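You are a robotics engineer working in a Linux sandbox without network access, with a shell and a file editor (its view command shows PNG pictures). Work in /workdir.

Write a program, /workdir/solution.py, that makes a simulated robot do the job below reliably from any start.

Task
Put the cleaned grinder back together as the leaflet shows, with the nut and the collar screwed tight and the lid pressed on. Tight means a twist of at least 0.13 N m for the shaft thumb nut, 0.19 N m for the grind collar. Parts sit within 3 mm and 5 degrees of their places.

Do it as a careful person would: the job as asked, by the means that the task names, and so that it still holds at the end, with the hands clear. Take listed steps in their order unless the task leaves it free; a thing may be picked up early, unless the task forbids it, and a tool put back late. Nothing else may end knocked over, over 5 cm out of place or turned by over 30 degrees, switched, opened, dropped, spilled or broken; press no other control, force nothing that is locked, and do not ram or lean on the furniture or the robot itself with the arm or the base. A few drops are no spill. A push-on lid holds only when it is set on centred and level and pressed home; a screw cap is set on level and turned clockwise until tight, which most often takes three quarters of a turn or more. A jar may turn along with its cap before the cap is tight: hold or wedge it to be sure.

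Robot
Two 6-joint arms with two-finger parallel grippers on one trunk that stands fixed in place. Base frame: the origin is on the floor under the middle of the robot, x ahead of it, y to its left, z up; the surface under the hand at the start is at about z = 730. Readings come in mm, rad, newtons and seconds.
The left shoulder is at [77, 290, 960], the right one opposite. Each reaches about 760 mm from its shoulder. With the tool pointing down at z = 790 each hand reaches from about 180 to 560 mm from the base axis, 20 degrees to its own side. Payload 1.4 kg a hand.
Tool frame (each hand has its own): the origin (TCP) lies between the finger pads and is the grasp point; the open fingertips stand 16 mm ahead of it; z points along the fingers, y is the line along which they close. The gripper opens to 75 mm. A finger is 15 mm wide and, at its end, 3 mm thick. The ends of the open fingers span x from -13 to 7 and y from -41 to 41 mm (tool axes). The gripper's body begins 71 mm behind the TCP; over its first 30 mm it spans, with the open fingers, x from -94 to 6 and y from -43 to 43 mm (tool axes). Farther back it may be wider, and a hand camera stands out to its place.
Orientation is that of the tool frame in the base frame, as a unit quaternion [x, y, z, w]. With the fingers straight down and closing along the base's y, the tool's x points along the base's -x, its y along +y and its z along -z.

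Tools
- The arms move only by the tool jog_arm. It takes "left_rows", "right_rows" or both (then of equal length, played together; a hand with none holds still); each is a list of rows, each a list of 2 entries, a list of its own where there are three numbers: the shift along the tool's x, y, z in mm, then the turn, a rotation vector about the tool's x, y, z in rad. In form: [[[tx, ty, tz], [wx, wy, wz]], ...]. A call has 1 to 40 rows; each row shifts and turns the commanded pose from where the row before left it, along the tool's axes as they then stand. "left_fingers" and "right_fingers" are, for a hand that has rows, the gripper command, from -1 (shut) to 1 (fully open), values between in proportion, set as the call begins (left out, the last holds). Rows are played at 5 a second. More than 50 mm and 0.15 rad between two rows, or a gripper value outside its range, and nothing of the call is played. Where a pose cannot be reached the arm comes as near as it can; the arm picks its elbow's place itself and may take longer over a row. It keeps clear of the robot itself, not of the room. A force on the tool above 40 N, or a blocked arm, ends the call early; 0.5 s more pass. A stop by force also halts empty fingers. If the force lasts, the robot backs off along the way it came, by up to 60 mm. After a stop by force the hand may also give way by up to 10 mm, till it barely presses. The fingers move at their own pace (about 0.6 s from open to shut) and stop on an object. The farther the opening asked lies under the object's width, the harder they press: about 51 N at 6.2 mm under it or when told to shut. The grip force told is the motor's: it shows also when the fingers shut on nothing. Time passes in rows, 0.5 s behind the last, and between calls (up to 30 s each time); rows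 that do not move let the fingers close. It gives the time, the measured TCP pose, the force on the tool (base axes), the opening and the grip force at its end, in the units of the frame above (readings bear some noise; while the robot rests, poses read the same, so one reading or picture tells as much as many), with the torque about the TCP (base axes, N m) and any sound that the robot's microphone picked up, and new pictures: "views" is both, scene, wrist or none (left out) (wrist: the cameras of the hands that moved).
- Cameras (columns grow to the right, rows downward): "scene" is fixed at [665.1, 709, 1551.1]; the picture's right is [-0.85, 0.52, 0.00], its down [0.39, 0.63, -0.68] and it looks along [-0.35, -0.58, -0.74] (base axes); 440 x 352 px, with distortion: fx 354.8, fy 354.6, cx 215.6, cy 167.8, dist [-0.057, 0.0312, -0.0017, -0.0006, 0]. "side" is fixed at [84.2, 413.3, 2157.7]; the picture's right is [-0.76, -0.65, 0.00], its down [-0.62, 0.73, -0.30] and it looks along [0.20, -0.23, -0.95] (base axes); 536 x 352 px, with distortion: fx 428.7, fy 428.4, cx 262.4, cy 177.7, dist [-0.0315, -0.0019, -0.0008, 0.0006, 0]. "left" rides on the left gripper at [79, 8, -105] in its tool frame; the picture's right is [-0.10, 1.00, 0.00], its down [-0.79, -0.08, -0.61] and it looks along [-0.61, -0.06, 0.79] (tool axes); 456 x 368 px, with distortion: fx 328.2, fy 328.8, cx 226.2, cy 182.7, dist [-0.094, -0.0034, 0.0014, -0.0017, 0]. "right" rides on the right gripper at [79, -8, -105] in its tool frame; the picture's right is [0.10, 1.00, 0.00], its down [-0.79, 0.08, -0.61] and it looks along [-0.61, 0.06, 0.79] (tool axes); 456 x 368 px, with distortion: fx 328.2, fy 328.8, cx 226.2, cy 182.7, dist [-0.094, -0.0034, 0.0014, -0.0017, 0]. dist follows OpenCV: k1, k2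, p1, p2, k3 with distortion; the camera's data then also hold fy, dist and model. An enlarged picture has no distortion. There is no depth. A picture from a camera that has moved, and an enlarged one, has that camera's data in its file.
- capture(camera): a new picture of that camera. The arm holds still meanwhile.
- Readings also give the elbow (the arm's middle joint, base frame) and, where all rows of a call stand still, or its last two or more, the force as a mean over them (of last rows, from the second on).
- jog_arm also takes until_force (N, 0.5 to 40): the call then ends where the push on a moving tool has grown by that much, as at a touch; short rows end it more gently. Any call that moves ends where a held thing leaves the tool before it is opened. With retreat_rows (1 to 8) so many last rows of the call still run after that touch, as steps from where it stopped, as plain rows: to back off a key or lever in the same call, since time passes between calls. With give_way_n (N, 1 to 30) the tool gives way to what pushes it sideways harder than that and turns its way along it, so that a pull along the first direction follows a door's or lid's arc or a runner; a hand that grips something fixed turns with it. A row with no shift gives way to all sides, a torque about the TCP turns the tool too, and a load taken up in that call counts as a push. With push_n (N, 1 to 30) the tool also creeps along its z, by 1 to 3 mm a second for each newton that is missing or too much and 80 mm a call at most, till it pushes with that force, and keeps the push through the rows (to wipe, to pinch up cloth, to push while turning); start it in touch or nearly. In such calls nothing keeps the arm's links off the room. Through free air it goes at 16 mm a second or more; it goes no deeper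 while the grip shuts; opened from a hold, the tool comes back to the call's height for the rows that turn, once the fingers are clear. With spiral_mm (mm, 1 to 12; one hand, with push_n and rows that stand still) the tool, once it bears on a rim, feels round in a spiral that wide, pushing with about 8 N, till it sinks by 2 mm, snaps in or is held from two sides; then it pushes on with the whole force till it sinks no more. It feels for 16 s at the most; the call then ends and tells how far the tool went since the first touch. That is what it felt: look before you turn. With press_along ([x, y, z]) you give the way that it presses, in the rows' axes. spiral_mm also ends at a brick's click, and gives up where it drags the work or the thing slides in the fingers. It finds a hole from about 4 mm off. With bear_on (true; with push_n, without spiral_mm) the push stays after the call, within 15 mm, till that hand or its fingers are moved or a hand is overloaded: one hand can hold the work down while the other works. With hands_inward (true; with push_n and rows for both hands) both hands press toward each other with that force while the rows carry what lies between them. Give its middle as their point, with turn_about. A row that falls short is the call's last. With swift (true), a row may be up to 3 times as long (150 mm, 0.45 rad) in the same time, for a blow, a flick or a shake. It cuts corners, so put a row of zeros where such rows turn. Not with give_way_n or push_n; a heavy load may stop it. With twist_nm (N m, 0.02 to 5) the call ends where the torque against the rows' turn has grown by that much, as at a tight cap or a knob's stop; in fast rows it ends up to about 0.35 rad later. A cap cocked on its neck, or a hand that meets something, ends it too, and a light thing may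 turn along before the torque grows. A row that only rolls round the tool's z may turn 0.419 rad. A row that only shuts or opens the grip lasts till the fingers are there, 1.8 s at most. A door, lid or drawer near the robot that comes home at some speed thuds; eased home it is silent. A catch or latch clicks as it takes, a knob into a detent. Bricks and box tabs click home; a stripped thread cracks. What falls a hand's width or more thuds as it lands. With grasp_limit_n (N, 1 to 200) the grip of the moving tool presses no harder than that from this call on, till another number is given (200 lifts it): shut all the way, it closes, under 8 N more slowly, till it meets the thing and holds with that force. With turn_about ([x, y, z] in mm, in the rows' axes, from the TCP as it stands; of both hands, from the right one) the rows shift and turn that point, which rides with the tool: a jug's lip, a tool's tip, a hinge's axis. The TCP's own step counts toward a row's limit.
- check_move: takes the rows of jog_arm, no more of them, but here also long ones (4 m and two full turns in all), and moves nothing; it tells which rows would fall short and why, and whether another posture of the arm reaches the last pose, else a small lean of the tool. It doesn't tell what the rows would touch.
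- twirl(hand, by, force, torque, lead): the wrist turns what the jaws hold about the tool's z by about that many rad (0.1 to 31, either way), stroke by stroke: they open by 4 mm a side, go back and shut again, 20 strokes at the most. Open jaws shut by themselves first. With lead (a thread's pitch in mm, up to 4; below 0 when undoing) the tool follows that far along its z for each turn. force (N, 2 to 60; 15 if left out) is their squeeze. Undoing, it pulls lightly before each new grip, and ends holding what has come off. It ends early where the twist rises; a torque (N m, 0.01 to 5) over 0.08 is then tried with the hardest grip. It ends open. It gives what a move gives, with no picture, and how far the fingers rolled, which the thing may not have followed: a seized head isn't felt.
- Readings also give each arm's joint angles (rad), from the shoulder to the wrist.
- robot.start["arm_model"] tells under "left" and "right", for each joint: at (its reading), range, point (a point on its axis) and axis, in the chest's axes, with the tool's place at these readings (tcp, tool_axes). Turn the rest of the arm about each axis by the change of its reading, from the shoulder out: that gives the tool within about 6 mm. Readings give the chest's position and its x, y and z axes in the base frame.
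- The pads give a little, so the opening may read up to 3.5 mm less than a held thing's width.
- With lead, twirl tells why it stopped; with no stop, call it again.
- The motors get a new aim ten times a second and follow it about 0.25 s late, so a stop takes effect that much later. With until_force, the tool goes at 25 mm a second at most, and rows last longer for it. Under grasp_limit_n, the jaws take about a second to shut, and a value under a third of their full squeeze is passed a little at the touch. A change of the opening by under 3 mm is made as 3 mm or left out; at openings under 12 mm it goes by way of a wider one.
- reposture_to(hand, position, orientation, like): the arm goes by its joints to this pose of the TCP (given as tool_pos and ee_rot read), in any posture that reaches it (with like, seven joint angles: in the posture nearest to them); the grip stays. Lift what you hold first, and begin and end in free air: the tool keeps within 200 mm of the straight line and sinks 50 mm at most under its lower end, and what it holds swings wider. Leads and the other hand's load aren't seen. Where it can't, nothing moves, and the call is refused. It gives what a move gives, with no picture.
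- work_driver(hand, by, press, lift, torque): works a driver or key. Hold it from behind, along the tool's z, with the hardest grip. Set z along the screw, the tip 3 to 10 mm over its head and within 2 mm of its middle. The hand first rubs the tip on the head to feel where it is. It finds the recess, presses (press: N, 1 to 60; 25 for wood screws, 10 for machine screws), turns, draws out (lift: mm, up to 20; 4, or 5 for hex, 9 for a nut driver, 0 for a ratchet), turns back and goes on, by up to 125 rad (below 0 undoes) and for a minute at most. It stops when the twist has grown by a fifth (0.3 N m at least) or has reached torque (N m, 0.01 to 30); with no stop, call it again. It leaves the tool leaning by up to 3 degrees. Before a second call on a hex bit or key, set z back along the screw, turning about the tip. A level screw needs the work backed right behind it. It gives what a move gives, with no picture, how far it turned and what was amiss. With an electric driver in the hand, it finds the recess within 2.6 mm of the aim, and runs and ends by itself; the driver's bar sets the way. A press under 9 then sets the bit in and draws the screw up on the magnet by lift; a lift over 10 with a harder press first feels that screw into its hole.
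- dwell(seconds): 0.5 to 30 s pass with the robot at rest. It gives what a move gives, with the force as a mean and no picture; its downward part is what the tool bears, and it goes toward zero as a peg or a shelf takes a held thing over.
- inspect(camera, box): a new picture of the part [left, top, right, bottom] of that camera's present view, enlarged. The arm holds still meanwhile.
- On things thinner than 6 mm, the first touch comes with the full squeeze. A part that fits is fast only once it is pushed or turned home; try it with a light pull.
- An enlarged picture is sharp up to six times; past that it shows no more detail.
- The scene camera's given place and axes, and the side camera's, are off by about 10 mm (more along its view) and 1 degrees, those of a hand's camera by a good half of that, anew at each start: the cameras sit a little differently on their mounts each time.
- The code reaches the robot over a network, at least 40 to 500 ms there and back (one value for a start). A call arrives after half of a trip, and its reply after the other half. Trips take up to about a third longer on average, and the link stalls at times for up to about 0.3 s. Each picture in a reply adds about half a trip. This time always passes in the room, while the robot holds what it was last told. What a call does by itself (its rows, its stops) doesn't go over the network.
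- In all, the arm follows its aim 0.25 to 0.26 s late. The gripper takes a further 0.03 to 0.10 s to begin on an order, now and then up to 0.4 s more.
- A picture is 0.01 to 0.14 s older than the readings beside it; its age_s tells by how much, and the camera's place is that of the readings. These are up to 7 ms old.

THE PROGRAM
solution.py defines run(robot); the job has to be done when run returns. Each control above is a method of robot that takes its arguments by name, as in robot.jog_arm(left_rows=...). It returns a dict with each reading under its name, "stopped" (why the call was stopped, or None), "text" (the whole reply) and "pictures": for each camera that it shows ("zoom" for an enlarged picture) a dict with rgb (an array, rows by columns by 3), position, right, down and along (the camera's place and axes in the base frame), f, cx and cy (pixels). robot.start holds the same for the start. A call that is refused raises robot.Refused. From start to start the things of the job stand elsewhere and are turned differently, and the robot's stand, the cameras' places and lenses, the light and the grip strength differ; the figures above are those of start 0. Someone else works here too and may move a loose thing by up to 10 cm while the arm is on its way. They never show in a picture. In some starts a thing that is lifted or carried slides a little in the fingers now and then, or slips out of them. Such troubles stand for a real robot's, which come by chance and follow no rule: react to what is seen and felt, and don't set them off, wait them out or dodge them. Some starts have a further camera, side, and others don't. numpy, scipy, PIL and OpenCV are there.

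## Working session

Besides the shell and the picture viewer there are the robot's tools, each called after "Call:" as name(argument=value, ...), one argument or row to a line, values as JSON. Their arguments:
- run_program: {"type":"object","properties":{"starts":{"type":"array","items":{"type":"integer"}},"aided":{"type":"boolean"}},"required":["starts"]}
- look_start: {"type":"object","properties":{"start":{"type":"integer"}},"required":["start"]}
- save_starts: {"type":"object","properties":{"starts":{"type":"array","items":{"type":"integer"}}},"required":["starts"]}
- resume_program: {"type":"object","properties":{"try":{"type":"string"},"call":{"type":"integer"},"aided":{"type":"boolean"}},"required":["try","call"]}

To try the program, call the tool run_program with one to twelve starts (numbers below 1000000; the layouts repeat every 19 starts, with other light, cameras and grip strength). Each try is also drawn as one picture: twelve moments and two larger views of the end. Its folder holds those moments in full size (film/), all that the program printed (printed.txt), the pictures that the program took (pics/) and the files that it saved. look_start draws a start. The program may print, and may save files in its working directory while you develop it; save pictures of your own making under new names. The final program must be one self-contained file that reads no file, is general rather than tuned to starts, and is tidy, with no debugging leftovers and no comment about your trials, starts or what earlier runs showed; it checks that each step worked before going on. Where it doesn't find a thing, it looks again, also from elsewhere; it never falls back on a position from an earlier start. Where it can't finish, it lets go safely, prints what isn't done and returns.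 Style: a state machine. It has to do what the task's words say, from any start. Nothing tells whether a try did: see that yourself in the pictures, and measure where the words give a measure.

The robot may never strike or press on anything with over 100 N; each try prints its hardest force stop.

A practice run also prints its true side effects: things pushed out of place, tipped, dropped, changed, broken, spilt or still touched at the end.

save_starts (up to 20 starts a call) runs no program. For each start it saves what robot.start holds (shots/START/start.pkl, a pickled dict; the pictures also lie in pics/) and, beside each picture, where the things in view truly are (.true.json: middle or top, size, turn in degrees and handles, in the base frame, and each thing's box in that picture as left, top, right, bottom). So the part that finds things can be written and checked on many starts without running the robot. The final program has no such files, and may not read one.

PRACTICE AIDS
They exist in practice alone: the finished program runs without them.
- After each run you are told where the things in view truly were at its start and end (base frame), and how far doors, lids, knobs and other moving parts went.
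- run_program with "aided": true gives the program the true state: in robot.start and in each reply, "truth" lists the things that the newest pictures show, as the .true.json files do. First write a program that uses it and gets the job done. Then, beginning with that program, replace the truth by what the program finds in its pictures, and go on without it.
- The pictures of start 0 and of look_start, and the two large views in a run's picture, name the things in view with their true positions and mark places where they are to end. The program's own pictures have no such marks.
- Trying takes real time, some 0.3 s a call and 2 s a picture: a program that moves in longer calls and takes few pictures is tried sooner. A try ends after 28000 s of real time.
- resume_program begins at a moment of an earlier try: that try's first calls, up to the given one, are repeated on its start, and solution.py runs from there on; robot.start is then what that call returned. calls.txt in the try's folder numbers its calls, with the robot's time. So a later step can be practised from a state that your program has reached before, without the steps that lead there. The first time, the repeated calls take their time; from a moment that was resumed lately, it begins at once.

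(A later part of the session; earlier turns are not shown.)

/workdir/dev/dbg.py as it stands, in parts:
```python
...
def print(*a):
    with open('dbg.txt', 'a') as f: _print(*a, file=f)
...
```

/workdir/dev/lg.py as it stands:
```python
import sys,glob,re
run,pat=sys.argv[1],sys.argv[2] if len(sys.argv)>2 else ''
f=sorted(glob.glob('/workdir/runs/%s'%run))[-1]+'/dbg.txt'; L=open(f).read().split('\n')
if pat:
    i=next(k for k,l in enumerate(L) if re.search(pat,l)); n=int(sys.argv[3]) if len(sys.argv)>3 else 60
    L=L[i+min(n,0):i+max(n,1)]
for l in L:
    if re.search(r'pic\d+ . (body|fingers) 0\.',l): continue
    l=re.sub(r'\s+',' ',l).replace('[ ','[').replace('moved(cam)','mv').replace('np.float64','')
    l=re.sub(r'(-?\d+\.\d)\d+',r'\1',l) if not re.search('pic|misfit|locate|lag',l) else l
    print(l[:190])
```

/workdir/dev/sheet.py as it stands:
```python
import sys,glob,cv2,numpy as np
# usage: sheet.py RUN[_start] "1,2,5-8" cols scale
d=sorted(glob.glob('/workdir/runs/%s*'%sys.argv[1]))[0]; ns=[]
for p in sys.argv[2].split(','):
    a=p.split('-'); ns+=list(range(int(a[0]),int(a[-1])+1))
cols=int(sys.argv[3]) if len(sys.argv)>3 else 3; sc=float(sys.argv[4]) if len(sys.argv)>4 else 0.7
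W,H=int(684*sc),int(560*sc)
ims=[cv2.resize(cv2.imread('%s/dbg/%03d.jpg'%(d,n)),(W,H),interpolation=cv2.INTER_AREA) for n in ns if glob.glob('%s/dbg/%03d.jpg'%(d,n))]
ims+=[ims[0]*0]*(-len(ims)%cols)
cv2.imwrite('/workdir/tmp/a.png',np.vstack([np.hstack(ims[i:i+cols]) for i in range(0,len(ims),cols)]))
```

```bash
cd /workdir; python3 dev/lg.py 048_start8 '== fetch bellows' 110 | cut -c1-170 | grep -v "^ File\|^ *\^\|^ *~\| grip \| settle "; grep -c . runs/048_start8/dbg.txt; grep "^==" runs/048_start8/dbg.txt | awk '{print $2,$3}' | uniq -c | head -90 | tr '\n' ';'
```

```text
== fetch bellows [c1463 t1822 r3581]
 plan_grasp 0.4s None
 stages {(0.0, 0.0, 1.0): 60.0, (1.0, 0.0, 0.0): 60.0, (0.0, 0.0, -1.0): 60.0, (-1.0, 0.0, 0.0): 60.0} 0.0s
 plan_grasp 0.1s ('left', 62.5, 7.4, 21.4, 'pitch 25/25', 'pad [17.1 17.1 33.5 ]')
 pic203 l bellows 0.75/466 mv [-0.1 -0.4 -1.4] err [-1. -0.7 0.8] tilt 0.4/0
 plan_grasp 0.0s ('left', 62.5, 7.4, 21.4, 'pitch 25/25', 'pad [17.1 17.1 33.5 ]')
 pic204 l bellows 0.68/501 mv [0.9 0. -0.4] err [-0.9 -0.5 0.8] tilt 0.3/0
== lay_aside bellows [c1478 t1844 r3595]
 stages {(0.0, 0.0, 1.0): 60.0, (1.0, 0.0, 0.0): 60.0, (0.0, 0.0, -1.0): 60.0, (-1.0, 0.0, 0.0): 60.0} 0.0s
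 pic205 l bellows 0.68/426 mv [-1.2 -1.1 -1.4] err [-0.3 0.8 0.8] tilt 1.1/1
 glide miss [0.6 -2.4 0.3] bias [0. 0. 0.]
 advance miss [0.5 -0.6 -1.3]
 set_down at [375.1 -4.0 759. ] up [0. 0. 1.] 0.4s
== fetch bellows [c1485 t1852 r3604]
 plan_grasp 0.4s None
 stages {(0.0, 0.0, 1.0): 60.0, (1.0, 0.0, 0.0): 60.0, (0.0, 0.0, -1.0): 60.0, (-1.0, 0.0, 0.0): 60.0} 0.0s
 plan_grasp 0.1s ('right', 62.4, 7.4, 21.4, 'pitch 25/25', 'pad [-17.1 17.1 33.5 ]')
 pic206 r bellows 0.77/499 mv [-1.1 0.2 -1.7] err [0.1 -0.6 0.2] tilt 0.1/0
 plan_grasp 0.0s ('right', 62.4, 7.4, 21.4, 'pitch 25/25', 'pad [-17.1 17.1 33.5 ]')
 pic207 r bellows 0.68/495 mv [0.1 0.3 -0.4] err [-0.1 -0.7 0.2] tilt 0.1/0
== lay_aside bellows [c1499 t1871 r3616]
 stages {(0.0, 0.0, 1.0): 60.0, (1.0, 0.0, 0.0): 60.0, (0.0, 0.0, -1.0): 60.0, (-1.0, 0.0, 0.0): 60.0} 0.0s
 pic208 r bellows 0.64/432 mv [-0.7 0.5 0.2] err [1. -0.6 0.4] tilt 1.4/1
 glide miss [0.4 0.6 -0.4] bias [0. 0. 0.]
 advance miss [0.2 1.3 -1.1]
 set_down at [377.1 -5.4 759. ] up [0. 0. 1.] 0.4s
== fetch bellows [c1506 t1880 r3625]
 plan_grasp 0.5s None
 stages {(0.0, 0.0, 1.0): 60.0, (1.0, 0.0, 0.0): 60.0, (0.0, 0.0, -1.0): 60.0, (-1.0, 0.0, 0.0): 60.0} 0.0s
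 plan_grasp 0.1s ('left', 62.4, 7.4, 21.4, 'pitch 25/25', 'pad [17.1 17.1 33.5 ]')
 pic209 l bellows 0.77/497 mv [-1. 1.4 0.3] err [-1.1 -0.7 0.2] tilt 0.2/0
 plan_grasp 0.0s ('left', 62.5, 7.4, 21.4, 'pitch 25/25', 'pad [17.1 17.1 33.5 ]')
 pic210 l bellows 0.69/501 mv [0.3 -0.2 -0.6] err [-1.2 -0.2 0.2] tilt 0.2/0
== lay_aside bellows [c1518 t1898 r3638]
 stages {(0.0, 0.0, 1.0): 60.0, (1.0, 0.0, 0.0): 60.0, (0.0, 0.0, -1.0): 60.0, (-1.0, 0.0, 0.0): 60.0} 0.0s
 pic211 l bellows 0.68/429 mv [-1.3 -1.6 -1.9] err [-0.7 -0.4 0.1] tilt 0.6/1
 glide miss [2.3 -0.8 -1.1 ] bias [0. 0. 0.]
 advance miss [1.3 -0.1 -0.3]
 set_down at [373.3 -4.2 758.9] up [0. 0. 1.] 0.4s
== fetch bellows [c1525 t1907 r3646]
 plan_grasp 0.5s None
 stages {(0.0, 0.0, 1.0): 60.0, (1.0, 0.0, 0.0): 60.0, (0.0, 0.0, -1.0): 60.0, (-1.0, 0.0, 0.0): 60.0} 0.0s
 plan_grasp 0.1s ('right', 62.4, 7.4, 21.4, 'pitch 25/25', 'pad [-17.1 17.1 33.5 ]')
 pic212 r bellows 0.75/534 mv [-0.5 0.5 -0.5] err [0.5 -0.6 0.1] tilt 0.1/0
 plan_grasp 0.0s ('right', 62.4, 7.4, 21.4, 'pitch 25/25', 'pad [-17.1 17.1 33.5 ]')
 pic213 r bellows 0.69/497 mv [0.6 0.1 -0.3] err [0.2 -0.6 0.2] tilt 0.1/0
== lay_aside bellows [c1539 t1927 r3659]
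 stages {(0.0, 0.0, 1.0): 60.0, (1.0, 0.0, 0.0): 60.0, (0.0, 0.0, -1.0): 60.0, (-1.0, 0.0, 0.0): 60.0} 0.0s
 pic214 r bellows 0.65/430 mv [-0.4 0.1 0.2] err [1. -0.4 0.3] tilt 0.6/1
 glide miss [0.0 1.9 0.4] bias [0. 0. 0.]
 advance miss [0.3 1.2 -1.1]
 set_down at [376.9 -5. 758.9] up [0. 0. 1.] 0.4s
== fetch bellows [c1547 t1936 r3667]
 plan_grasp 0.5s None
 stages {(0.0, 0.0, 1.0): 60.0, (1.0, 0.0, 0.0): 60.0, (0.0, 0.0, -1.0): 60.0, (-1.0, 0.0, 0.0): 60.0} 0.0s
 plan_grasp 0.1s ('left', 62.4, 7.4, 21.4, 'pitch 25/25', 'pad [17.1 17.1 33.5 ]')
 pic215 l bellows 0.75/514 mv [-1.2 1.6 1.2] err [-1. 0.1 0.1] tilt 0.2/0
 plan_grasp 0.0s ('left', 62.4, 7.4, 21.4, 'pitch 25/25', 'pad [17.1 17.1 33.5 ]')
 pic216 l bellows 0.69/500 mv [-0.2 0.1 -0.3] err [-1.2 0.1 0.2] tilt 0.2/0
== lay_aside bellows [c1559 t1953 r3679]
 stages {(0.0, 0.0, 1.0): 60.0, (1.0, 0.0, 0.0): 60.0, (0.0, 0.0, -1.0): 60.0, (-1.0, 0.0, 0.0): 60.0} 0.0s
 pic217 l bellows 0.71/410 mv [-0.5 -0.8 -0.8] err [-0.4 1.4 0.4] tilt 0.9/1
 glide miss [0.5 -1.7 0.9] bias [0. 0. 0.]
 advance miss [0.2 -0.8 -0.9]
 set_down at [375.6 -4.3 758.9] up [0. 0. 1.] 0.4s
== fetch bellows [c1567 t1963 r3688]
 plan_grasp 0.5s None
 stages {(0.0, 0.0, 1.0): 60.0, (1.0, 0.0, 0.0): 60.0, (0.0, 0.0, -1.0): 60.0, (-1.0, 0.0, 0.0): 60.0} 0.0s
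 plan_grasp 0.1s ('right', 62.4, 7.4, 21.4, 'pitch 25/25', 'pad [-17.1 17.1 33.5 ]')
 pic218 r bellows 0.75/531 mv [-2. -0. -1.1] err [0.5 -1.2 0.1] tilt 0.1/0
 plan_grasp 0.0s ('right', 62.4, 7.4, 21.4, 'pitch 25/25', 'pad [-17.1 17.1 33.5 ]')
2266
      1 look_over None;      1 search None;      1 choose None;      1 fetch cup;      1 seat cup;      1 check cup;      1 choose None;      1 fetch chute;      1 lay_aside chute;      1 fetch chute;      1 seat chute;      1 check chute;      1 choose None;      1 fetch sweeper;      1 lay_aside sweeper;      1 fetch sweeper;      1 seat sweeper;      1 check sweeper;      1 choose None;      1 fetch cone;      1 seat cone;      1 check cone;      1 choose None;      1 fetch spacer;      1 seat spacer;      1 check spacer;      1 choose None;      1 fetch nut;      1 lay_aside nut;      1 fetch nut;      1 seat nut;      1 check nut;      1 tighten nut;      1 verify nut;      1 choose None;      1 fetch spring;      1 seat spring;      1 check spring;      1 choose None;      1 fetch spring;      1 seat spring;      1 check spring;      1 choose None;      1 fetch spring;      1 seat spring;      1 check spring;      1 choose None;      1 fetch carrier;      1 seat carrier;      1 recover carrier;      1 search carrier;      1 fetch carrier;      1 seat carrier;      1 check carrier;      1 choose None;      1 fetch ring;      1 seat ring;      1 check ring;      1 choose None;      1 fetch collar;      1 seat collar;      1 check collar;      1 tighten collar;      1 verify collar;      1 choose None;      1 fetch guard;      1 seat guard;      1 check guard;      1 choose None;      1 fetch hopper;      1 seat hopper;      1 check hopper;      1 choose None;      1 fetch bellows;      1 lay_aside bellows;      1 fetch bellows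;      1 lay_aside bellows;      1 fetch bellows;      1 lay_aside bellows;      1 fetch bellows;      1 lay_aside bellows;      1 fetch bellows;      1 lay_aside bellows;      1 fetch bellows;      1 lay_aside bellows;      1 fetch bellows;      1 lay_aside bellows;      1 fetch bellows;      1 lay_aside bellows;      1 fetch bellows;
```

```bash
cd /workdir; python3 dev/lg.py 048_start10 '== fetch chute' 110 | cut -c1-170 | grep -v "^ File\|^ *\^\|^ *~"
```

```text
== fetch chute [c156 t216 r433]
 plan_grasp 0.0s None
 stages {(0.4, 0.0, 0.9): 0.0, (1, 0, 0): 0.0, (0, 1, 0): 30.0, (0, -1, 0): 30.0, (0, 0, -1): 15.0} 1.7s
 plan_grasp 0.0s None
== draw_out chute [c156 t216 r435]
 plan_grasp 0.1s ('left', 5.5, 20.0, 34.0, 'pitch 48/121', 'pad [-35.5 -9.4 30.3]')
 pic12 l chute 0.62/470 mv [-1.7 -0.6 1.5] err [1.4 -10.4 -1.2] tilt 89.9/90
 plan_grasp 0.0s ('left', 5.5, 20.0, 34.0, 'pitch 48/121', 'pad [-35.5 -9.4 30.3]')
 grip (np.int64(34),) -> 34.4 read-aim [2.8 -0.6 5.5]
 grip (np.int64(34),) -> 34.4 read-aim [1.9 -0.9 3.8]
 settle miss [-0.2 0.7 -1.1] bias [-1.2 0.6 -2.8]
 pic13 l chute 0.57/456 mv [-0.8 -0.7 0.7] err [1.7 -10.9 -1.5] tilt 89.9/90
 grip (np.int64(25),) -> 25.5 read-aim [0.3 -0.1 3.5]
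 settle miss [1.0 -0.4 -0.6] bias [-1.2 0.6 -2.8]
 grip (0, 200) -> 0.0 read-aim [4.7 -1.3 8.4]
! chute: the chute is not where it was [c166 t234 r449]
 self.tug(self.part)
 raise Lost(part)

SETBACK 1 call 166
Setback: the chute is not where it was.
== recover chute [c166 t234 r449]
 grip (13,) -> 12.9 read-aim [2.7 -0.6 5.8]
== search chute [c170 t239 r452]
 locate chute 0.00 shown 0.0 at None 0.0s
 peer [660. 55. 748.] left [c175 t241 r457]
 locate chute 0.50 shown 2.4 at [660. 80. 745.] 3.5s
== fetch chute [c175 t241 r463]
 plan_grasp 0.0s None
 stages {(0.4, 0.0, 0.9): 0.0, (1, 0, 0): 0.0, (0, 1, 0): 30.0, (0, -1, 0): 30.0, (0, 0, -1): 15.0} 0.3s
 plan_grasp 0.0s None
== draw_out chute [c175 t241 r464]
 plan_grasp 0.0s ('left', 6.2, 26.0, 40.0, 'pitch 48/115', 'pad [-36.5 -5.4 25.7]')
 pic14 l chute 0.63/448 mv [-0.7 -0.9 -0.2] err [1.1 -9.9 -0.9] tilt 100.1/101
 plan_grasp 0.0s ('left', 5.8, 19.0, 33.0, 'pitch 48/123', 'pad [-36.4 -8.1 23.7]')
 pic15 l chute 0.61/469 mv [-0.9 0.4 0.3] err [1.1 -10.3 -0.9] tilt 100.2/101
 plan_grasp 0.0s ('left', 5.8, 19.0, 33.0, 'pitch 48/123', 'pad [-36.4 -8.1 23.7]')
 grip (np.int64(33),) -> 33.1 read-aim [1.1 2.2 4.4]
 grip (np.int64(33),) -> 33.1 read-aim [1.4 0.8 4.4 ]
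 grip (np.int64(33),) -> 33.1 read-aim [1.5 0.2 5.2]
 grip (np.int64(33),) -> 33.1 read-aim [1.5 0.4 5.6]
 settle miss [-0.5 -0.5 -1.3] bias [-0.9 -0.4 -4.4]
 pic16 l chute 0.63/450 mv [0.3 -0.4 0.1] err [1.2 -10.2 -1. ] tilt 100.3/101
 grip (np.int64(24),) -> 23.9 read-aim [-0.1 0.4 2.5]
 grip (np.int64(24),) -> 23.9 read-aim [0.6 -0.0 2.6]
 settle miss [-0.0 0.5 0.7] bias [-0.2 -0.2 -3.4]
 grip (0, 200) -> 0.0 read-aim [2.7 -0.6 3.7]
! chute: the chute is not where it was [c194 t269 r483]
 self.tug(self.part)
 raise Lost(part)

SETBACK 2 call 194
Setback: the chute is not where it was.
== recover chute [c194 t269 r483]
 grip (13,) -> 12.9 read-aim [1.2 0.4 2.1]
== search chute [c198 t274 r486]
 locate chute 0.00 shown 0.0 at None 0.0s
 peer [660. 50. 748.] left [c203 t276 r490]
 locate chute 0.43 shown 0.8 at [670. 40. 745.] 11.9s
 peer [670. 40. 745.] left [c208 t292 r517]
 locate chute 0.42 shown 2.3 at [670. 40. 745.] 11.9s
== fetch chute [c208 t292 r534]
 plan_grasp 0.0s None
 stages {(0.4, 0.0, 0.9): 0.0, (1, 0, 0): 0.0, (0, 1, 0): 30.0, (0, -1, 0): 30.0, (0, 0, -1): 15.0} 0.3s
 plan_grasp 0.0s None
== draw_out chute [c208 t292 r534]
 plan_grasp 0.0s None
! chute: the chute is not where it was [c208 t292 r535]
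 self.tug(self.part)
 raise Lost(part)

SETBACK 3 call 208
Setback: the chute is not where it was.
== recover chute [c208 t292 r535]
== search chute [c210 t310 r544]
 locate chute 0.00 shown 0.0 at None 0.0s
 peer [665. 45. 748.] left [c215 t312 r549]
 locate chute 0.43 shown 0.8 at [670. 40. 745.] 11.1s
 peer [670. 40. 745.] left [c220 t327 r573]
 locate chute 0.42 shown 2.3 at [670. 40. 745.] 17.1s
== fetch chute [c220 t327 r592]
 plan_grasp 0.0s None
 stages {(0.4, 0.0, 0.9): 0.0, (1, 0, 0): 0.0, (0, 1, 0): 30.0, (0, -1, 0): 30.0, (0, 0, -1): 15.0} 0.3s
 plan_grasp 0.0s None
== draw_out chute [c220 t327 r592]
 plan_grasp 0.0s None
! chute: the chute is not where it was [c220 t327 r593]
 self.tug(self.part)
 raise Lost(part)

SETBACK 4 call 220
Setback: the chute is not where it was.
== recover chute [c220 t327 r593]
== search chute [c222 t350 r604]
 locate chute 0.00 shown 0.0 at None 0.0s
 peer [665. 45. 748.] left [c227 t352 r608]
 locate chute 0.41 shown 0.9 at [655. 45. 755.] 8.0s
 peer [655. 45. 755.] left [c232 t364 r626]
```

```bash
cd /workdir; cat dev/ol.py dev/load.py; python3 - <<'EOF'
import pickle
L=pickle.load(open('/workdir/runs/048_start8/log.pkl','rb'))
last=None
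for e in L:
    for t in e['truth'] or []:
        if t['name']=='blue grinder body':
            x=(t['centre'],t['yaw'],t['tilt'])
            if x!=last: print(e['n'],e['kind'],x)
            last=x
EOF
ls runs/048_start8 runs/048_start10
```

```text
exec(open('/workdir/dev/load.py').read())
class Fake:
    class Refused(Exception): pass
    def check_move(s,**k): return {}
def restore(path):
    class U(pickle.Unpickler):
        def persistent_load(s, p): return Fake() if p == 'robot' else SHAPES['trunk'] if p == 'trunk!' else hand_shape(0) if p == 'hand!' else globals()[p]
    return U(open('/workdir/runs/'+path, 'rb')).load()
def place_arm(arm,F,gap=None):
    arm.adrift=True; arm.note(arm.chain.forward(arm.joints_for(F))); arm.aim=arm.told
    if gap is not None: arm.gap=gap
def why(b,arm,q,load=True):
    F=arm.frame_at(q); balls=arm.balls(q,arm.gap,F); n=len(balls)
    if arm.load: balls=np.vstack([balls,moved(F,arm.load_balls())])
    out=[]
    for t in b.things:
        if t is arm.load: continue
        d=t.shape.distance(apply(inverse(t.frame),balls[:,:3]),70)-balls[:,3]
        if d.min()<14: out.append('%s %.1f %s'%(t.kind,d.min(),'load' if d.argmin()>=n else 'link%d'%d.argmin() if d.argmin()<12 else 'hand'))
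    return out,'robot %.0f alone %.0f slack %.2f'%(b.room(arm).from_robot(q),b.room(arm,alone=True).from_robot(q),arm.chain.slack(q))
import glob,pickle,sys,time
for f in sorted(glob.glob('/workdir/src/*.py')): exec(compile(open(f).read(),f,'exec'))
np.set_printoptions(precision=2,suppress=True,linewidth=200)
def getlog(n): return pickle.load(open(sorted(glob.glob('/workdir/runs/%s*'%n))[0]+'/log.pkl','rb'))
1 fingers ([567.0, -31.0, 822.0], 8.0, 7)
152 body ([567.0, -30.0, 822.0], 8.0, 7)
165 body ([559.0, -29.0, 822.0], 1.0, 7)
166 body ([549.0, -27.0, 822.0], -6.0, 7)
169 body ([548.0, -26.0, 822.0], -7.0, 7)
176 body ([549.0, -26.0, 822.0], -7.0, 7)
181 body ([549.0, -26.0, 822.0], -8.0, 7)
runs/048_start10:
calls.txt
cp_00.pkl
cp_01.pkl
dbg
dbg.txt
film
film.png
log.pkl
pan
pics
printed.txt
sb_01.pkl
sb_02.pkl
sb_03.pkl
sb_04.pkl
sb_05.pkl
sb_06.pkl
sb_07.pkl
sb_08.pkl
sb_09.pkl
sb_10.pkl
solution.py

runs/048_start8:
calls.txt
cp_00.pkl
cp_01.pkl
cp_02.pkl
cp_03.pkl
cp_04.pkl
cp_05.pkl
cp_06.pkl
cp_07.pkl
cp_08.pkl
cp_09.pkl
cp_10.pkl
cp_11.pkl
cp_12.pkl
cp_13.pkl
cp_14.pkl
dbg
dbg.txt
film
film.png
log.pkl
pan
pics
printed.txt
sb_01.pkl
solution.py
```

```bash
cd /workdir; python3 dev/sheet.py 048_start10 "12-17" 3 0.75
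```

```text
(no output)
```

View /workdir/tmp/a.png

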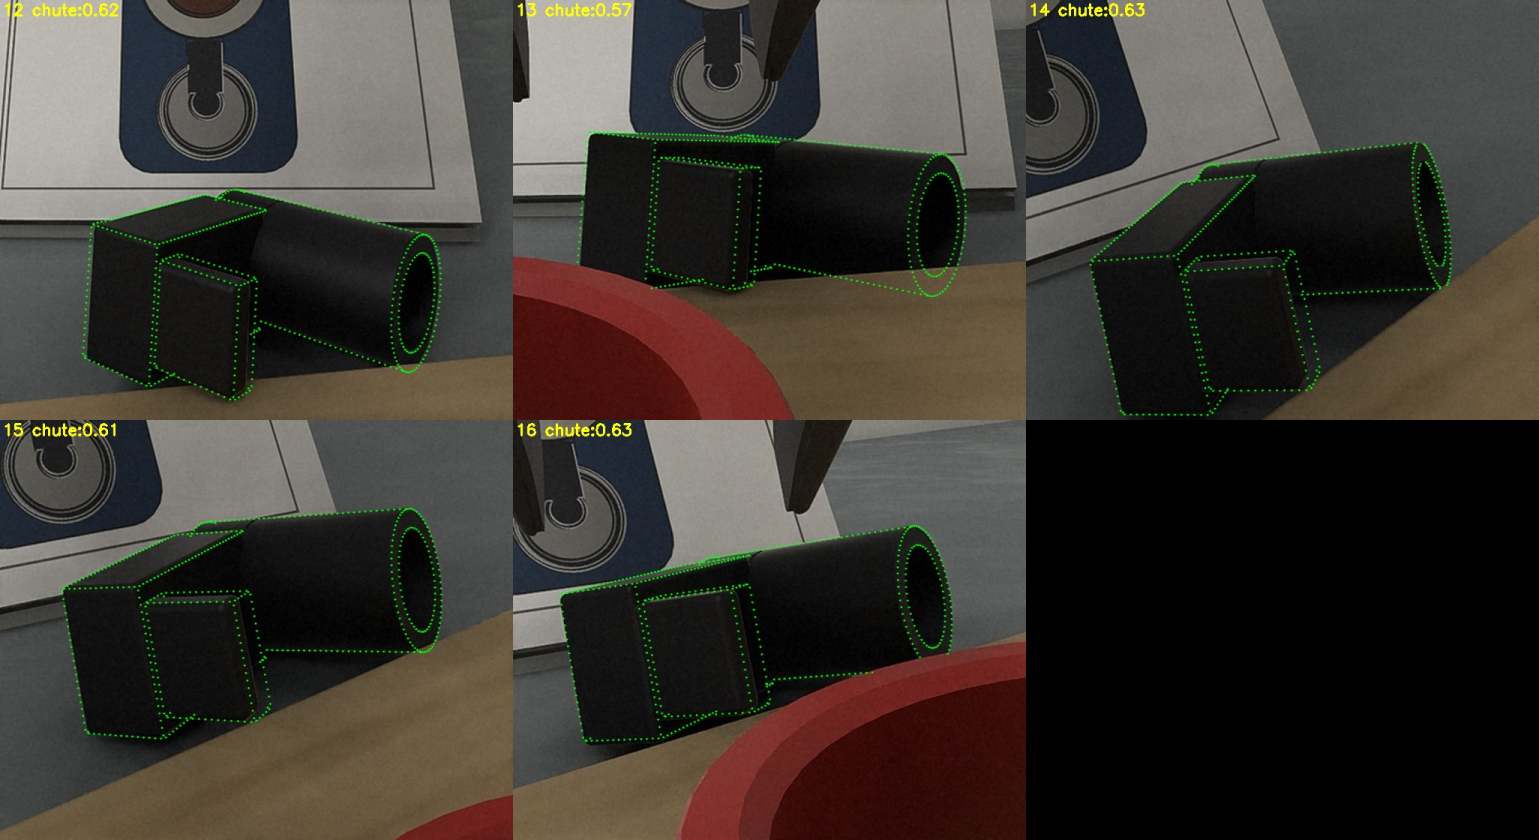

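```bash
cd /workdir; python3 dev/lg.py 048_start8 '== tighten collar' 90 | cut -c1-200 | grep -v "^ File\|^ *\^\|^ *~\| offset"; sed -n 1,202p src/c_models.py | grep -n "chute" ; grep -n "^PAD\|def hand_down" -A6 src/*.py | head -40
```

```text
== tighten collar [c1020 t1277 r2255]
 plan_strokes 0.1s left pitch 50 range 0.9
 grip (71,) -> 70.6 read-aim [-0.2 0.9 -3.6]
 grip (71,) -> 70.6 read-aim [-0.0 0.5 0.2]
 settle miss [-0. -0.0 -2.1] bias [0.2 -0.3 1.7]
 pic156 l body FAIL mv [0. 0. 0.] err [0.4 -3.5 -0.1] tilt 7.3/7
 pic156 l collar 0.74/507 mv [0.5 0.3 0.2] err [1.3 -2.5 -0.1] tilt 7.4/7
 grip (62,) -> 61.4 read-aim [-0.2 1.0 -3.0]
 settle miss [0.1 -0.6 1.1] bias [0.2 -0.3 1.7]
 grip (0, 35) -> 56.8 read-aim [-0.4 0.1 -3.7]
 turn [1.4 0.4] [0.9 0.7] () pad [0.2 0.0 180.7] bias [0.2 -0.3 1.7] [([572.0, 9.0, 904.0], -32.0, 7)]
 lag 1.10 F [-2.1 1.8 0.3] gap 56.8
 grip (67,) -> 66.7 read-aim [0.0 0.0 0.1]
 turn [0.4 1.4] [4.7 4.7] () pad [-1.7 0.2 186.0] bias [0.2 -0.3 1.7] [([572.0, 9.0, 904.0], -32.0, 7)]
 grip (62,) -> 61.7 read-aim [0.3 0.3 1.4]
 grip (62,) -> 61.7 read-aim [-0.0 0.4 0.5]
 settle miss [-0.0 -0.3 -0.7] bias [0.1 -0.1 0.0]
 grip (0, 35) -> 57.4 read-aim [-0.0 0.2 0.8]
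 turn [1.4 0.4] [0.7 0.5] () pad [0.2 -0.4 183.3] bias [0.1 -0.1 0.0] [([572.0, 9.0, 903.0], -85.0, 7)]
 lag 1.40 F [-0.8 0.1 1.2] gap 57.4
 grip (67,) -> 67.7 read-aim [-0.2 0.0 -0.5]
 turn [0.4 1.4] [4.5 4.5] () pad [-1.1 0.3 184.5] bias [0.1 -0.1 0.0] [([572.0, 9.0, 903.0], -85.0, 7)]
 grip (0, 35) -> 57.4 read-aim [-0.1 -0.4 1.2]
 turn [1.4 0.4] [0.5 0.3 ] () pad [0.7 -0.2 183.4] bias [0.1 -0.1 0.0] [([572.0, 9.0, 903.0], -139.0, 7)]
 lag 1.29 F [-1.5 0. -0.3] gap 57.4
 grip (67,) -> 67.3 read-aim [0.4 0.6 0.1]
 turn [0.4 1.4] [4.3 4.3] () pad [-0.6 -0.0 184.6] bias [0.1 -0.1 0.0] [([572.0, 9.0, 903.0], -138.0, 7)]
 grip (0, 35) -> 56.8 read-aim [0.7 0.3 2.6]
 turn [1.4 0.4] [0.3 0.0] () pad [1.5 -0.4 184.5] bias [0.1 -0.1 0.0] [([572.0, 9.0, 903.0], 168.0, 7)]
 lag 1.16 F [-2.3 1.2 -0.1] gap 56.8
 grip (67,) -> 66.7 read-aim [-0.0 -0.0 0.3]
 turn [0.4 1.4] [4.0 4.0] () pad [-0.8 0.3 184.3] bias [0.1 -0.1 0.0] [([572.0, 9.0, 903.0], 168.0, 7)]
 grip (0, 35) -> 57.8 read-aim [0.0 -0.5 2.0]
 turn [1.4 0.4] [0.0 -0.1] () pad [0.3 0.4 183.9] bias [0.1 -0.1 0.0] [([572.0, 9.0, 903.0], 114.0, 7)]
 lag 0.88 F [-2.4 0.9 -0.3] gap 57.4
 grip (67,) -> 67.7 read-aim [0.1 0.1 0.2]
 turn [0.4 1.4] [3.8 3.8] () pad [-1.8 0.8 184.1] bias [0.1 -0.1 0.0] [([572.0, 9.0, 903.0], 115.0, 7)]
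 grip (0, 35) -> 57.1 read-aim [0.9 -0.0 1.6]
 turn [1.4 0.4] [-0.1 -0.3] () pad [1.2 0.4 183.5] bias [0.1 -0.1 0.0] [([572.0, 9.0, 903.0], 62.0, 7)]
 lag 1.18 F [-1.3 0.3 -0.3] gap 57.1
 grip (67,) -> 67.0 read-aim [0.1 0.2 0.1]
 turn [0.4 1.4] [3.6 3.6] () pad [-1.1 1.0 183.5] bias [0.1 -0.1 0.0] [([572.0, 9.0, 903.0], 62.0, 7)]
 grip (0, 35) -> 57.1 read-aim [0.3 0.0 1.6 ]
 turn [1.4 0.4] [3.6 3.4 ] () pad [1.9 -0.9 182.5] bias [0.1 -0.1 0.0] [([572.0, 9.0, 902.0], 9.0, 7)]
 lag 0.88 F [-5.7 0.6 -0.4] gap 57.1
 grip (67,) -> 67.0 read-aim [0.5 0.4 0.5]
 turn [0.4 1.4] [3.4 3.4] () pad [-1.2 0.6 183.9] bias [0.1 -0.1 0.0] [([572.0, 9.0, 902.0], 9.0, 7)]
 pic157 l collar 0.67/478 mv [-0. 0.1 0. ] err [1.1 -2.6 0.4] tilt 7.3/7
 grip (62,) -> 62.0 read-aim [0.4 -0.1 2.0]
 grip (62,) -> 62.0 read-aim [0.1 -0.3 0.2]
 settle miss [-0.1 -0.0 0.7] bias [0.2 0.4 -1.0]
 grip (0, 35) -> 57.8 read-aim [0.0 -0.4 0.2]
 turn [1.4 0.4] [3.4 3.2] () pad [0.2 0.4 180.3] bias [0.2 0.4 -1.0] [([572.0, 9.0, 902.0], -45.0, 7)]
 lag 0.72 F [-5. 2.6 -0.8] gap 57.8
 grip (67,) -> 67.7 read-aim [-0.0 -0.1 0.2]
 turn [0.4 1.4] [3.2 3.2] () pad [-1.6 1.5 182.7 ] bias [0.2 0.4 -1.0] [([572.0, 9.0, 902.0], -45.0, 7)]
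 grip (0, 35) -> 56.8 read-aim [1.2 -0.5 2.5]
 turn [1.4 0.4] [3.2 3.0] () pad [1.4 0.4 183.0] bias [0.2 0.4 -1.0] [([572.0, 9.0, 902.0], -99.0, 7)]
 lag 1.13 F [-1.4 1.7 0.7] gap 56.8
 grip (67,) -> 66.7 read-aim [0.0 -0.4 0.2]
 turn [0.4 1.4] [3.0 3.0] () pad [-1.9 0.8 182.1] bias [0.2 0.4 -1.0] [([572.0, 9.0, 902.0], -98.0, 7)]
 grip (0, 35) -> 57.4 read-aim [0.8 -0.9 2.5]
 turn [1.4 0.4] [3.0 2.8] () pad [0.2 1.2 182.6] bias [0.2 0.4 -1.0] [([572.0, 9.0, 902.0], -151.0, 7)]
 lag 0.96 F [-1.7 -0.1 0.2] gap 57.4
 grip (67,) -> 67.3 read-aim [0.1 -0.0 0.0]
 turn [0.4 1.4] [2.8 2.8] () pad [-1.2 1.7 182.4] bias [0.2 0.4 -1.0] [([572.0, 9.0, 902.0], -150.0, 7)]
 grip (0, 35) -> 57.4 read-aim [1.4 -1. 1.5]
94:def chute_shape():
144:    """The board's holder for the chute."""
184:    "chute": chute_shape(),
src/a_geom.py:102:def hand_down(place, yaw=0.0, pitch=0.0):
src/a_geom.py-103-    """Tool pose with the fingers down, the camera looking toward yaw, the tips leaning that way by pitch."""
src/a_geom.py-104-    return shift(*place) @ spin(z=yaw) @ spin(y=math.pi - pitch)
src/a_geom.py-105-
src/a_geom.py-106-
src/a_geom.py-107-# ---------------------------------------------------------------- arm kinematics
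src/a_geom.py-108-
--
src/c_models.py:19:PAD = np.array([0.5, 0.0, 13.0])
src/c_models.py-20-
src/c_models.py-21-
src/c_models.py-22-@functools.lru_cache(64)
src/c_models.py-23-def hand_shape(gap):
src/c_models.py-24-    """The gripper, with the edges that its own camera sees."""
src/c_models.py-25-    shape = Shape()
```

```bash
cd /workdir; sed -n 1,175p src/a_geom.py | sed -n 85,175p; sed -n 1,75p src/c_models.py
```

```text
    return rotation(unit(axis) * angle_between(a, b))


def heading(vector):
    return math.atan2(vector[1], vector[0])


def between(a, b, share):
    return pose(a[:3, :3] @ rotation(share * rotvec(a[:3, :3].T @ b[:3, :3])),
                a[:3, 3] + share * (b[:3, 3] - a[:3, 3]))


def gap_between(a, b):
    """Distance and angle from one pose to another."""
    return norm(a[:3, 3] - b[:3, 3]), norm(rotvec(a[:3, :3].T @ b[:3, :3]))


def hand_down(place, yaw=0.0, pitch=0.0):
    """Tool pose with the fingers down, the camera looking toward yaw, the tips leaning that way by pitch."""
    return shift(*place) @ spin(z=yaw) @ spin(y=math.pi - pitch)


# ---------------------------------------------------------------- arm kinematics

class Chain:
    """Forward and inverse kinematics of one arm, from the model that the robot tells."""

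    JOINTS = [0, 1, 3, 4, 5, 6]
    REST = np.array([0, 0, math.pi / 2, 0, math.pi / 2, 0])

    def __init__(self, model, chest):
        points = np.array(model["point"], float)[self.JOINTS] + chest
        axes = unit(np.array(model["axis"], float)[self.JOINTS])
        tool = pose(np.array(model["tool_axes"]).T, np.array(model["tcp"]) + chest)
        self.points, self.axes, self.tool = points, axes, tool
        points, axes, tool = self.links(2 * self.REST - np.array(model["at"])[self.JOINTS])
        self.points, self.axes = points, np.round(axes)
        self.points[:, 1] = points[0, 1]
        self.tool = pose(np.round(tool[:3, :3]), (tool[0, 3], points[0, 1], tool[2, 3]))
        self.limits = np.array(model["range"])[self.JOINTS]
        self.base = self.points[0]
        wrist = np.array([points[4, 0], self.base[1], points[5, 2]])
        self.wrist = apply(inverse(self.tool), wrist)
        self.upper = norm(self.points[2] - self.points[1])
        fore = self.points[3] - self.points[2]
        self.fore, self.crook = norm(fore), math.atan2(fore[2], fore[0])
        self.stub = wrist[0] - self.points[3, 0]

    def links(self, q):
        """Points and axes of the joints, and the tool's pose."""
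        frame = np.eye(4)
        points, axes = np.zeros((6, 3)), np.zeros((6, 3))
        for i in range(6):
            points[i], axes[i] = apply(frame, self.points[i]), frame[:3, :3] @ self.axes[i]
            turn = rotation(self.axes[i] * (q[i] - self.REST[i]))
            frame = frame @ pose(turn, self.points[i] - turn @ self.points[i])
        return points, axes, frame @ self.tool

    def forward(self, q):
        return self.links(q)[2]

    def solve_all(self, tools):
        """Joint angles, elbow up, for a stack of tool poses; not numbers out of reach.  Limits are not checked."""
        x, y, z = (tools[:, :3, :3] @ self.wrist + tools[:, :3, 3] - self.base).T
        azimuth = np.arctan2(y, x)
        (back_out, along_out), (back_side, along_side) = (
            (a[:, None] * tools[:, 0, :3:2] + b[:, None] * tools[:, 1, :3:2]).T
            for a, b in ((np.cos(azimuth), np.sin(azimuth)), (-np.sin(azimuth), np.cos(azimuth))))
        dip = np.arctan2(-tools[:, 2, 2], along_out)
        reach = np.hypot(x, y) - (self.points[1, 0] - self.base[0]) - self.stub * np.cos(dip)
        rise = z + self.base[2] - self.points[1, 2] + self.stub * np.sin(dip)
        cosine = (reach ** 2 + rise ** 2 - self.upper ** 2 - self.fore ** 2) / (2 * self.upper * self.fore)
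        bend = np.arccos(np.where(np.abs(cosine) <= 1, cosine, np.nan))
        shoulder = np.arctan2(reach, rise) - np.arctan2(self.fore * np.sin(bend), self.upper + self.fore * np.cos(bend))
        elbow, swerve = bend + self.crook, np.arcsin(np.clip(along_side, -1, 1))
        roll = np.arctan2(back_side / np.cos(swerve), -back_out * np.sin(dip) - tools[:, 2, 0] * np.cos(dip))
        return np.stack([azimuth * self.axes[0, 2], shoulder, elbow, dip - shoulder - elbow + math.pi / 2,
                         math.pi / 2 + swerve * self.axes[4, 2], roll * self.axes[5, 0]], -1)

    def solve(self, tool):
        """Joint angles for one tool pose; None out of reach."""
        q = self.solve_all(tool[None])[0]
        return None if np.isnan(q[1]) else q

    def slack(self, q):
        """How far the joints stay from their limits, and the arm, in decimetres, from being stretched."""
        if q is None:
            return -1.0
        stretch = (self.upper + self.fore) * (1 - np.cos((q[..., 2] - self.crook) / 2))
        return np.minimum(np.minimum(q - self.limits[:, 0], self.limits[:, 1] - q).min(axis=-1),
                          (np.copysign(stretch, q[..., 2] - self.crook) - 2.5) / 100)


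# ---------------------------------------------------------------- the hand, the grinder and its parts

TABLE, BOARD = 730.0, 740.0
TURN = 2 * math.pi

# Sections of a finger: z, front x, back x, and from half the opening out: pad, front edge, back edge.
FINGER = np.array([(16.0, 6.95, -3.3, -0.57, 2.8, 2.8), (-10.55, 7.0, -27.85, 0.89, 7.65, 6.6),
                   (-34.0, 7.2, -49.5, 2.18, 17.15, 14.1), (-52.4, 7.45, -70.0, 3.2, 24.6, 21.0),
                   (-70.2, 7.9, -85.0, 4.2, 24.0, 21.0)])
HAND_BALLS = np.array([(x, y, z, 8) for x in np.linspace(-87, -1, 8) for y in np.linspace(-36, 36, 7) for z in (-78, -94)] +
                      [(-44, 0, -115, 35), (-44, 0, -150, 35), (-85, 0, -118, 28),
                       (82, 0, -110, 28), (50, 0, -132, 16), (15, 0, -148, 16)], float)
# The hand as the robot's own check for collisions sees it.
COARSE_HAND = np.array([(x, side * y, z, r) for side in (1, -1) for x, y, z, r in (
    (-9, 39, 9, 19), (5, 56, -40, 12), (-20, 63, -70, 14), (-74, 52, -58, 19), (-35, 55, -31, 13),
    (-35, 5, -140, 37), (32, 5, -140, 17), (71, 13, -107, 17), (90, 16, -112, 13))], float)
PAD = np.array([0.5, 0.0, 13.0])


@functools.lru_cache(64)
def hand_shape(gap):
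    """The gripper, with the edges that its own camera sees."""
    shape = Shape()
    for side in (1, -1):
        levels = [[(x, side * (gap / 2 + y), z) for x, y in ((front, pad), (front, thick), (back, thin), (back, pad))]
                  for z, front, back, pad, thick, thin in FINGER]
        for lower, upper in zip(levels, levels[1:]):
            shape.hull(lower + upper)
        shape.path([level[1] for level in levels])
        shape.path([level[3] for level in levels[:3]])
        shape.edge(np.linspace(levels[0][0], levels[0][1], 8)[1:-1], [(0, 1, 0)] * 6)
    shape.box((-96, 11), (-62, 62), (-101, -66), shown=False)
    shape.lathe([(0, -200), (30, -200), (30, -101), (0, -101)], centre=(-44, 0))
    return shape


@functools.lru_cache(64)
def hand_balls(gap):
    """The gripper as balls (x, y, z, radius) for testing room; they grow with the distance from the tips."""
    balls = []
    for k, z in enumerate(np.r_[17, 14, 11, 8:-68:-3.5]):
        front, _, pad, thick, thin = (np.interp(-z, -FINGER[:, 0], FINGER[:, column]) for column in range(1, 6))
        back = z - 25.5
        inner = int((front - back) / (3.5 + 0.15 * (17 - z))) if k < 5 or k % 2 else 0
        for share in np.linspace(0, 1, 2 + inner):
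            for y in (pad, thick + share * (thin - thick)):
                balls += [(front + share * (back - front), side * (gap / 2 + y), z, 0.03 * (17 - z)) for side in (1, -1)]
    return np.vstack([balls, HAND_BALLS])


def turned(profile, sides=(), rims=None, period=0.0):
    shape = Shape(1.0, period)
    shape.lathe(profile, [i for i, (r, _) in enumerate(profile) if r] if rims is None else rims, sides)
    return shape


def rounded(x, half_x, half_y, radius):
    """Outline of a rectangle with round corners whose middle is at (x, 0)."""
    return [(x + sx * (half_x - radius) + radius * math.cos(angle), sy * (half_y - radius) + radius * math.sin(angle))
            for k, (sx, sy) in enumerate(((1, 1), (-1, 1), (-1, -1), (1, -1)))
            for angle in np.linspace(k, k + 1, 5) * TURN / 4]


SLOTS = [TURN / 6, TURN / 2, -TURN / 6]
BASE_MIDDLE = 38.7
BOARD_OUTLINE, BASE_OUTLINE = rounded(0, 160, 420, 12), rounded(BASE_MIDDLE, 90, 55, 21.3)
POST, DOCK, PEGS = (-20, 375, 8), (-83.5, 215, 0), [(5, y, 0) for y in (130, 182.5, 235)]


def body_shape():
    """Origin under the shaft, x toward the cup."""
    shape = Shape(1.5, TURN)
    floor, top, inner, outer = 129.8, 150.0, 29.7, 39.7
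```

```bash
cd /workdir; python3 dev/lg.py 048_start8 '== tighten collar' 330 | cut -c1-200 | grep -v "^ File\|^ *\^\|^ *~\| offset\| grip \|settle" | tail -n +75 | sed 's/bias \[[^]]*\]//' | head -100; sed -n 94,112p src/c_models.py
```

```text
 turn [0.9 0.6] [0.7 0.6] () pad [0.5 0.1 177.9]  [([572.0, 9.0, 900.0], 52.0, 7)]
 lag 0.99 F [-2.1 1.2 0.4] gap 56.8
 turn [0.6 0.4] [0.6 0.5] () pad [0.6 0.6 178.1 ]  [([572.0, 9.0, 900.0], 38.0, 7)]
 lag 0.76 F [-2.9 -0.3 -0.2] gap 56.8
 turn [0.4 1.4] [0.6 0.6] () pad [-1.8 0.9 179.7]  [([572.0, 9.0, 900.0], 38.0, 7)]
 pic160 l collar 0.65/470 mv [-0.1 0.1 0. ] err [0.8 -2.2 -0.4] tilt 7.3/7
 turn [1.4 1.1] [0.6 0.5] () pad [-0.8 1.3 179.7]  [([572.0, 9.0, 899.0], 26.0, 7)]
 lag 0.86 F [3.2 -2.5 2.1] gap 57.4
 turn [1.1 0.9] [0.5 0.5] () pad [0.5 0.6 179.3]  [([572.0, 9.0, 899.0], 12.0, 7)]
 lag 0.64 F [1. 0.1 2.2] gap 57.4
 turn [0.9 0.6] [0.5 0.4] () pad [0.1 0.4 179.3]  [([572.0, 9.0, 899.0], -1.0, 7)]
 lag 0.75 F [2.6 -1.7 0.2] gap 57.1
 turn [0.6 0.4] [0.4 0.4] () pad [0.2 0.6 178.9]  [([572.0, 9.0, 899.0], -15.0, 7)]
 lag 0.87 F [-1.5 0.5 0.1] gap 57.1
 turn [0.4 1.4] [0.4 0.4] () pad [-2.2 1.1 179.1]  [([572.0, 9.0, 899.0], -15.0, 7)]
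 pic161 l collar 0.65/471 mv [-0. -0. 0.] err [0.8 -2.1 0.4] tilt 7.3/7
 turn [1.4 1.1] [0.3 0.3] () pad [1.0 -0.1 177.0]  [([572.0, 9.0, 899.0], -28.0, 7)]
 lag 1.00 F [-0.7 0.7 0.8] gap 57.8
 turn [1.1 0.9] [0.3 0.2] () pad [0.6 -0.0 176.8]  [([572.0, 9.0, 899.0], -41.0, 7)]
 lag 0.98 F [2.3 -1. 0.2] gap 57.8
 turn [0.9 0.6] [0.2 0.2] () pad [0.4 0.2 176.4]  [([572.0, 9.0, 899.0], -55.0, 7)]
 lag 1.00 F [-0.2 -0.3 -0.2] gap 57.8
 turn [0.6 0.4] [0.2 0.1] () pad [-0.3 0.7 177.3 ]  [([572.0, 9.0, 899.0], -69.0, 7)]
 lag 1.11 F [5.3 -3.4 0.1] gap 57.8
 turn [0.4 1.4] [0.1 0.1] () pad [-2.2 1.3 178.8]  [([572.0, 9.0, 899.0], -68.0, 7)]
 pic162 l collar 0.67/470 mv [-0.1 0. 0. ] err [0.7 -2. 0.2] tilt 7.3/7
 turn [1.4 1.1] [0.1 0.1] () pad [0.4 0.2 176.6]  [([572.0, 9.0, 899.0], -81.0, 7)]
 lag 0.77 F [0. -0.1 2. ] gap 56.8
 turn [1.1 0.9] [0.1 0.0] () pad [-0.0 0.7 176.6]  [([572.0, 9.0, 899.0], -95.0, 7)]
 lag 0.54 F [1.6 0.1 1.2] gap 56.8
 turn [0.9 0.6] [0.0 0. ] () pad [-0.7 1.1 177.0]  [([572.0, 9.0, 899.0], -109.0, 7)]
 lag 0.86 F [3.4 -2.4 0.2] gap 56.8
 turn [0.6 0.4] [0. 0.] () pad [0.0 0.8 176.6]  [([572.0, 9.0, 899.0], -122.0, 7)]
 lag 1.06 F [-0.6 -0.8 0.3] gap 56.8
 turn [0.4 1.4] [0 0] () pad [-2.3 1.3 179.2]  [([572.0, 9.0, 899.0], -122.0, 7)]
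 pic163 l collar 0.72/471 mv [-0. -0.1 0. ] err [0.8 -2.1 -0.1] tilt 7.2/7
 turn [1.4 1.1] [0. 0.] () pad [0.8 0.2 177.1]  [([572.0, 9.0, 899.0], -134.0, 7)]
 lag 1.89 F [2. -1.3 0.2] gap 57.8
 turn [1.1 0.9] [0. 0.] () pad [-1.0 -1.3 176.6]  [([572.0, 9.0, 899.0], -143.0, 7)]
 lag 1.41 F [-1.6 0.3 1.2] gap 57.1
 turn [0.9 0.6] [0. 0.] () pad [-3.5 -3.1 176.5 ]  [([572.0, 9.0, 899.0], -147.0, 7)]
 lag 2.96 F [-6.8 0.7 0. ] gap 56.8
 turn [0.6 0.4] [0. 0.] () pad [-9.0 -4.6 177.1]  [([572.0, 9.0, 899.0], -148.0, 7)]
 lag 2.52 F [-4.3 1.5 1.5] gap 56.1
 turn [0.4 1.4] [0 0] () pad [-2.6 1.7 179.4]  [([572.0, 9.0, 899.0], -148.0, 7)]
 pic164 l collar 0.73/473 mv [-0.1 -0.1 0. ] err [0.8 -2.1 -0.1] tilt 7.2/7
 turn [1.4 1.1] [0. 0.] () pad [2.3 5.3 179.5]  [([572.0, 9.0, 899.0], -148.0, 7)]
 lag 1.95 F [0.8 -2.5 -0.8] gap 56.8
 turn [1.1 0.9] [0. 0.] () pad [3.0 4.8 179.3]  [([570.0, 9.0, 899.0], -155.0, 7)]
 lag 3.01 F [1.8 -3.2 0.4] gap 57.4
 turn [0.9 0.6] [0. 0.] () pad [3.0 0.1 179.0]  [([568.0, 9.0, 899.0], -158.0, 7)]
 lag 1.46 F [0.5 -2.5 -0.1] gap 57.1
 turn [0.6 0.4] [0. 0.] () pad [2.5 -0.8 179. ]  [([568.0, 9.0, 899.0], -159.0, 7)]
 lag 1.99 F [-5.9 0.1 0.2] gap 57.4
 turn [0.4 1.4] [0 0] () pad [-3.3 1.2 179.4]  [([568.0, 9.0, 899.0], -159.0, 7)]
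 pic165 l collar 0.58/479 mv [-0.5 -1.5 -0.6] err [4.3 -2.1 -1.6] tilt 6.9/7
 turn [1.4 1.1] [0. 0.] () pad [1.9 2.6 178.1]  [([568.0, 9.0, 899.0], -159.0, 7)]
 lag 2.52 F [1.8 -3.6 1.1] gap 57.4
 turn [1.1 0.9] [0. 0.] () pad [3.9 3.3 178.5]  [([568.0, 9.0, 899.0], -159.0, 7)]
 lag 2.66 F [1.5 -4.4 -0.3] gap 56.8
 turn [0.9 0.6] [0. 0.] () pad [5.8 -0.5 177.1]  [([563.0, 10.0, 899.0], -167.0, 7)]
 lag 2.54 F [1. -3.5 0.4] gap 57.4
 turn [0.6 0.4] [0. 0.] () pad [13.7 0.9 177.6]  [([563.0, 10.0, 899.0], -167.0, 7)]
 lag 0.91 F [0.5 -3.9 -0.3] gap 56.1
 turn [0.4 1.4] [0 0] () pad [-2.1 0.1 177.0]  [([563.0, 10.0, 899.0], -167.0, 7)]
 pic166 l body FAIL mv [0. 0. 0.] err [19.4 -5.5 -0.1] tilt 7.2/7
 pic166 l collar FAIL mv [0. 0. 0.] err [9.8 -2.8 -0. ] tilt 7.2/7
 pic168 l collar 0.70/470 mv [-0.6 -2.3 0.6] err [2.7 -1.8 -0.4] tilt 6.8/7
 turn [1.4 1.1] [0. 0.] () pad [1.1 0.8 176.2]  [([563.0, 10.0, 899.0], -167.0, 7)]
 lag 2.36 F [2. -3.3 0.7] gap 57.8
 turn [1.1 0.9] [0. 0.] () pad [3.5 3.8 176.4]  [([563.0, 10.0, 899.0], -168.0, 7)]
 lag 2.20 F [0.6 -2.8 0.5] gap 56.8
 turn [0.9 0.6] [0. 0.] () pad [-0.3 -1.7 176.5]  [([563.0, 10.0, 899.0], -168.0, 7)]
 lag 1.44 F [-1.4 -1.3 -0.6] gap 57.4
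 turn [0.6 0.4] [0. 0.] () pad [-3.8 -3.2 177.3]  [([563.0, 10.0, 899.0], -168.0, 7)]
 lag 3.07 F [-2.2 -1. 0.3] gap 56.8
 turn [0.5 1.4] [0 0] () pad [-2.1 0.4 183.7 ]  [([563.0, 10.0, 899.0], -168.0, 7)]
 pic169 l collar 0.63/470 mv [-0.9 -1.5 0.1] err [2.7 -2.2 -0.2] tilt 6.8/7
 turn [1.4 1.1] [0. 0.] () pad [2.4 4.2 180.7]  [([563.0, 10.0, 899.0], -168.0, 7)]
 lag 2.89 F [1.7 -2.9 0.6] gap 57.4
 turn [1.1 0.9] [0. 0.] () pad [1.8 0.5 180.3]  [([563.0, 10.0, 899.0], -169.0, 7)]
 lag 2.23 F [-1.7 -1.7 0.4] gap 56.8
 turn [0.9 0.6] [0. 0.] () pad [0.5 -0.8 180.5]  [([563.0, 10.0, 899.0], -169.0, 7)]
 lag 1.76 F [-2.4 -0.9 0.4] gap 57.4
 turn [0.6 0.4] [0. 0.] () pad [0.2 -0.7 180.6]  [([563.0, 10.0, 899.0], -169.0, 7)]
 lag 3.03 F [-2.2 -1.5 0.6] gap 57.1
def chute_shape():
    """Origin in the spout's mouth, x away from the tower."""
    shape = turned([(8, 0), (11, 0), (11, 37.7), (9.2, 39.9), (0, 39.9), (0, 25), (8, 25)], (1,), (0, 1, 2), TURN)
    shape.circle(9.2, 39.9, arc=(-2.3, 2.3))
    shape.prism([(-6.3, -10.6), (-39.6, -10.6), (-39.6, 10.6), (-6.3, 10.6)], 26, 39.7, corners=range(4))
    for z in (26, 39.7):
        shape.path([(-6.3, -10.6, z), (-39.6, -10.6, z), (-39.6, 10.6, z), (-6.3, 10.6, z)])
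    shape.box((-38.5, -33.5), (-8, 8), (11.7, 26))
    return shape


def sweeper_shape():
    shape = turned([(4.65, 0), (19.8, 0), (19.8, 2.45), (8.85, 2.45), (8.85, 12), (4.65, 12)], (3,), period=TURN / 3)
    for k in range(3):
        shape.box((8.85, 19.55), (-0.92, 0.92), (2.45, 5.2), spin(z=k * TURN / 3))
    return shape


def cone_shape():
```

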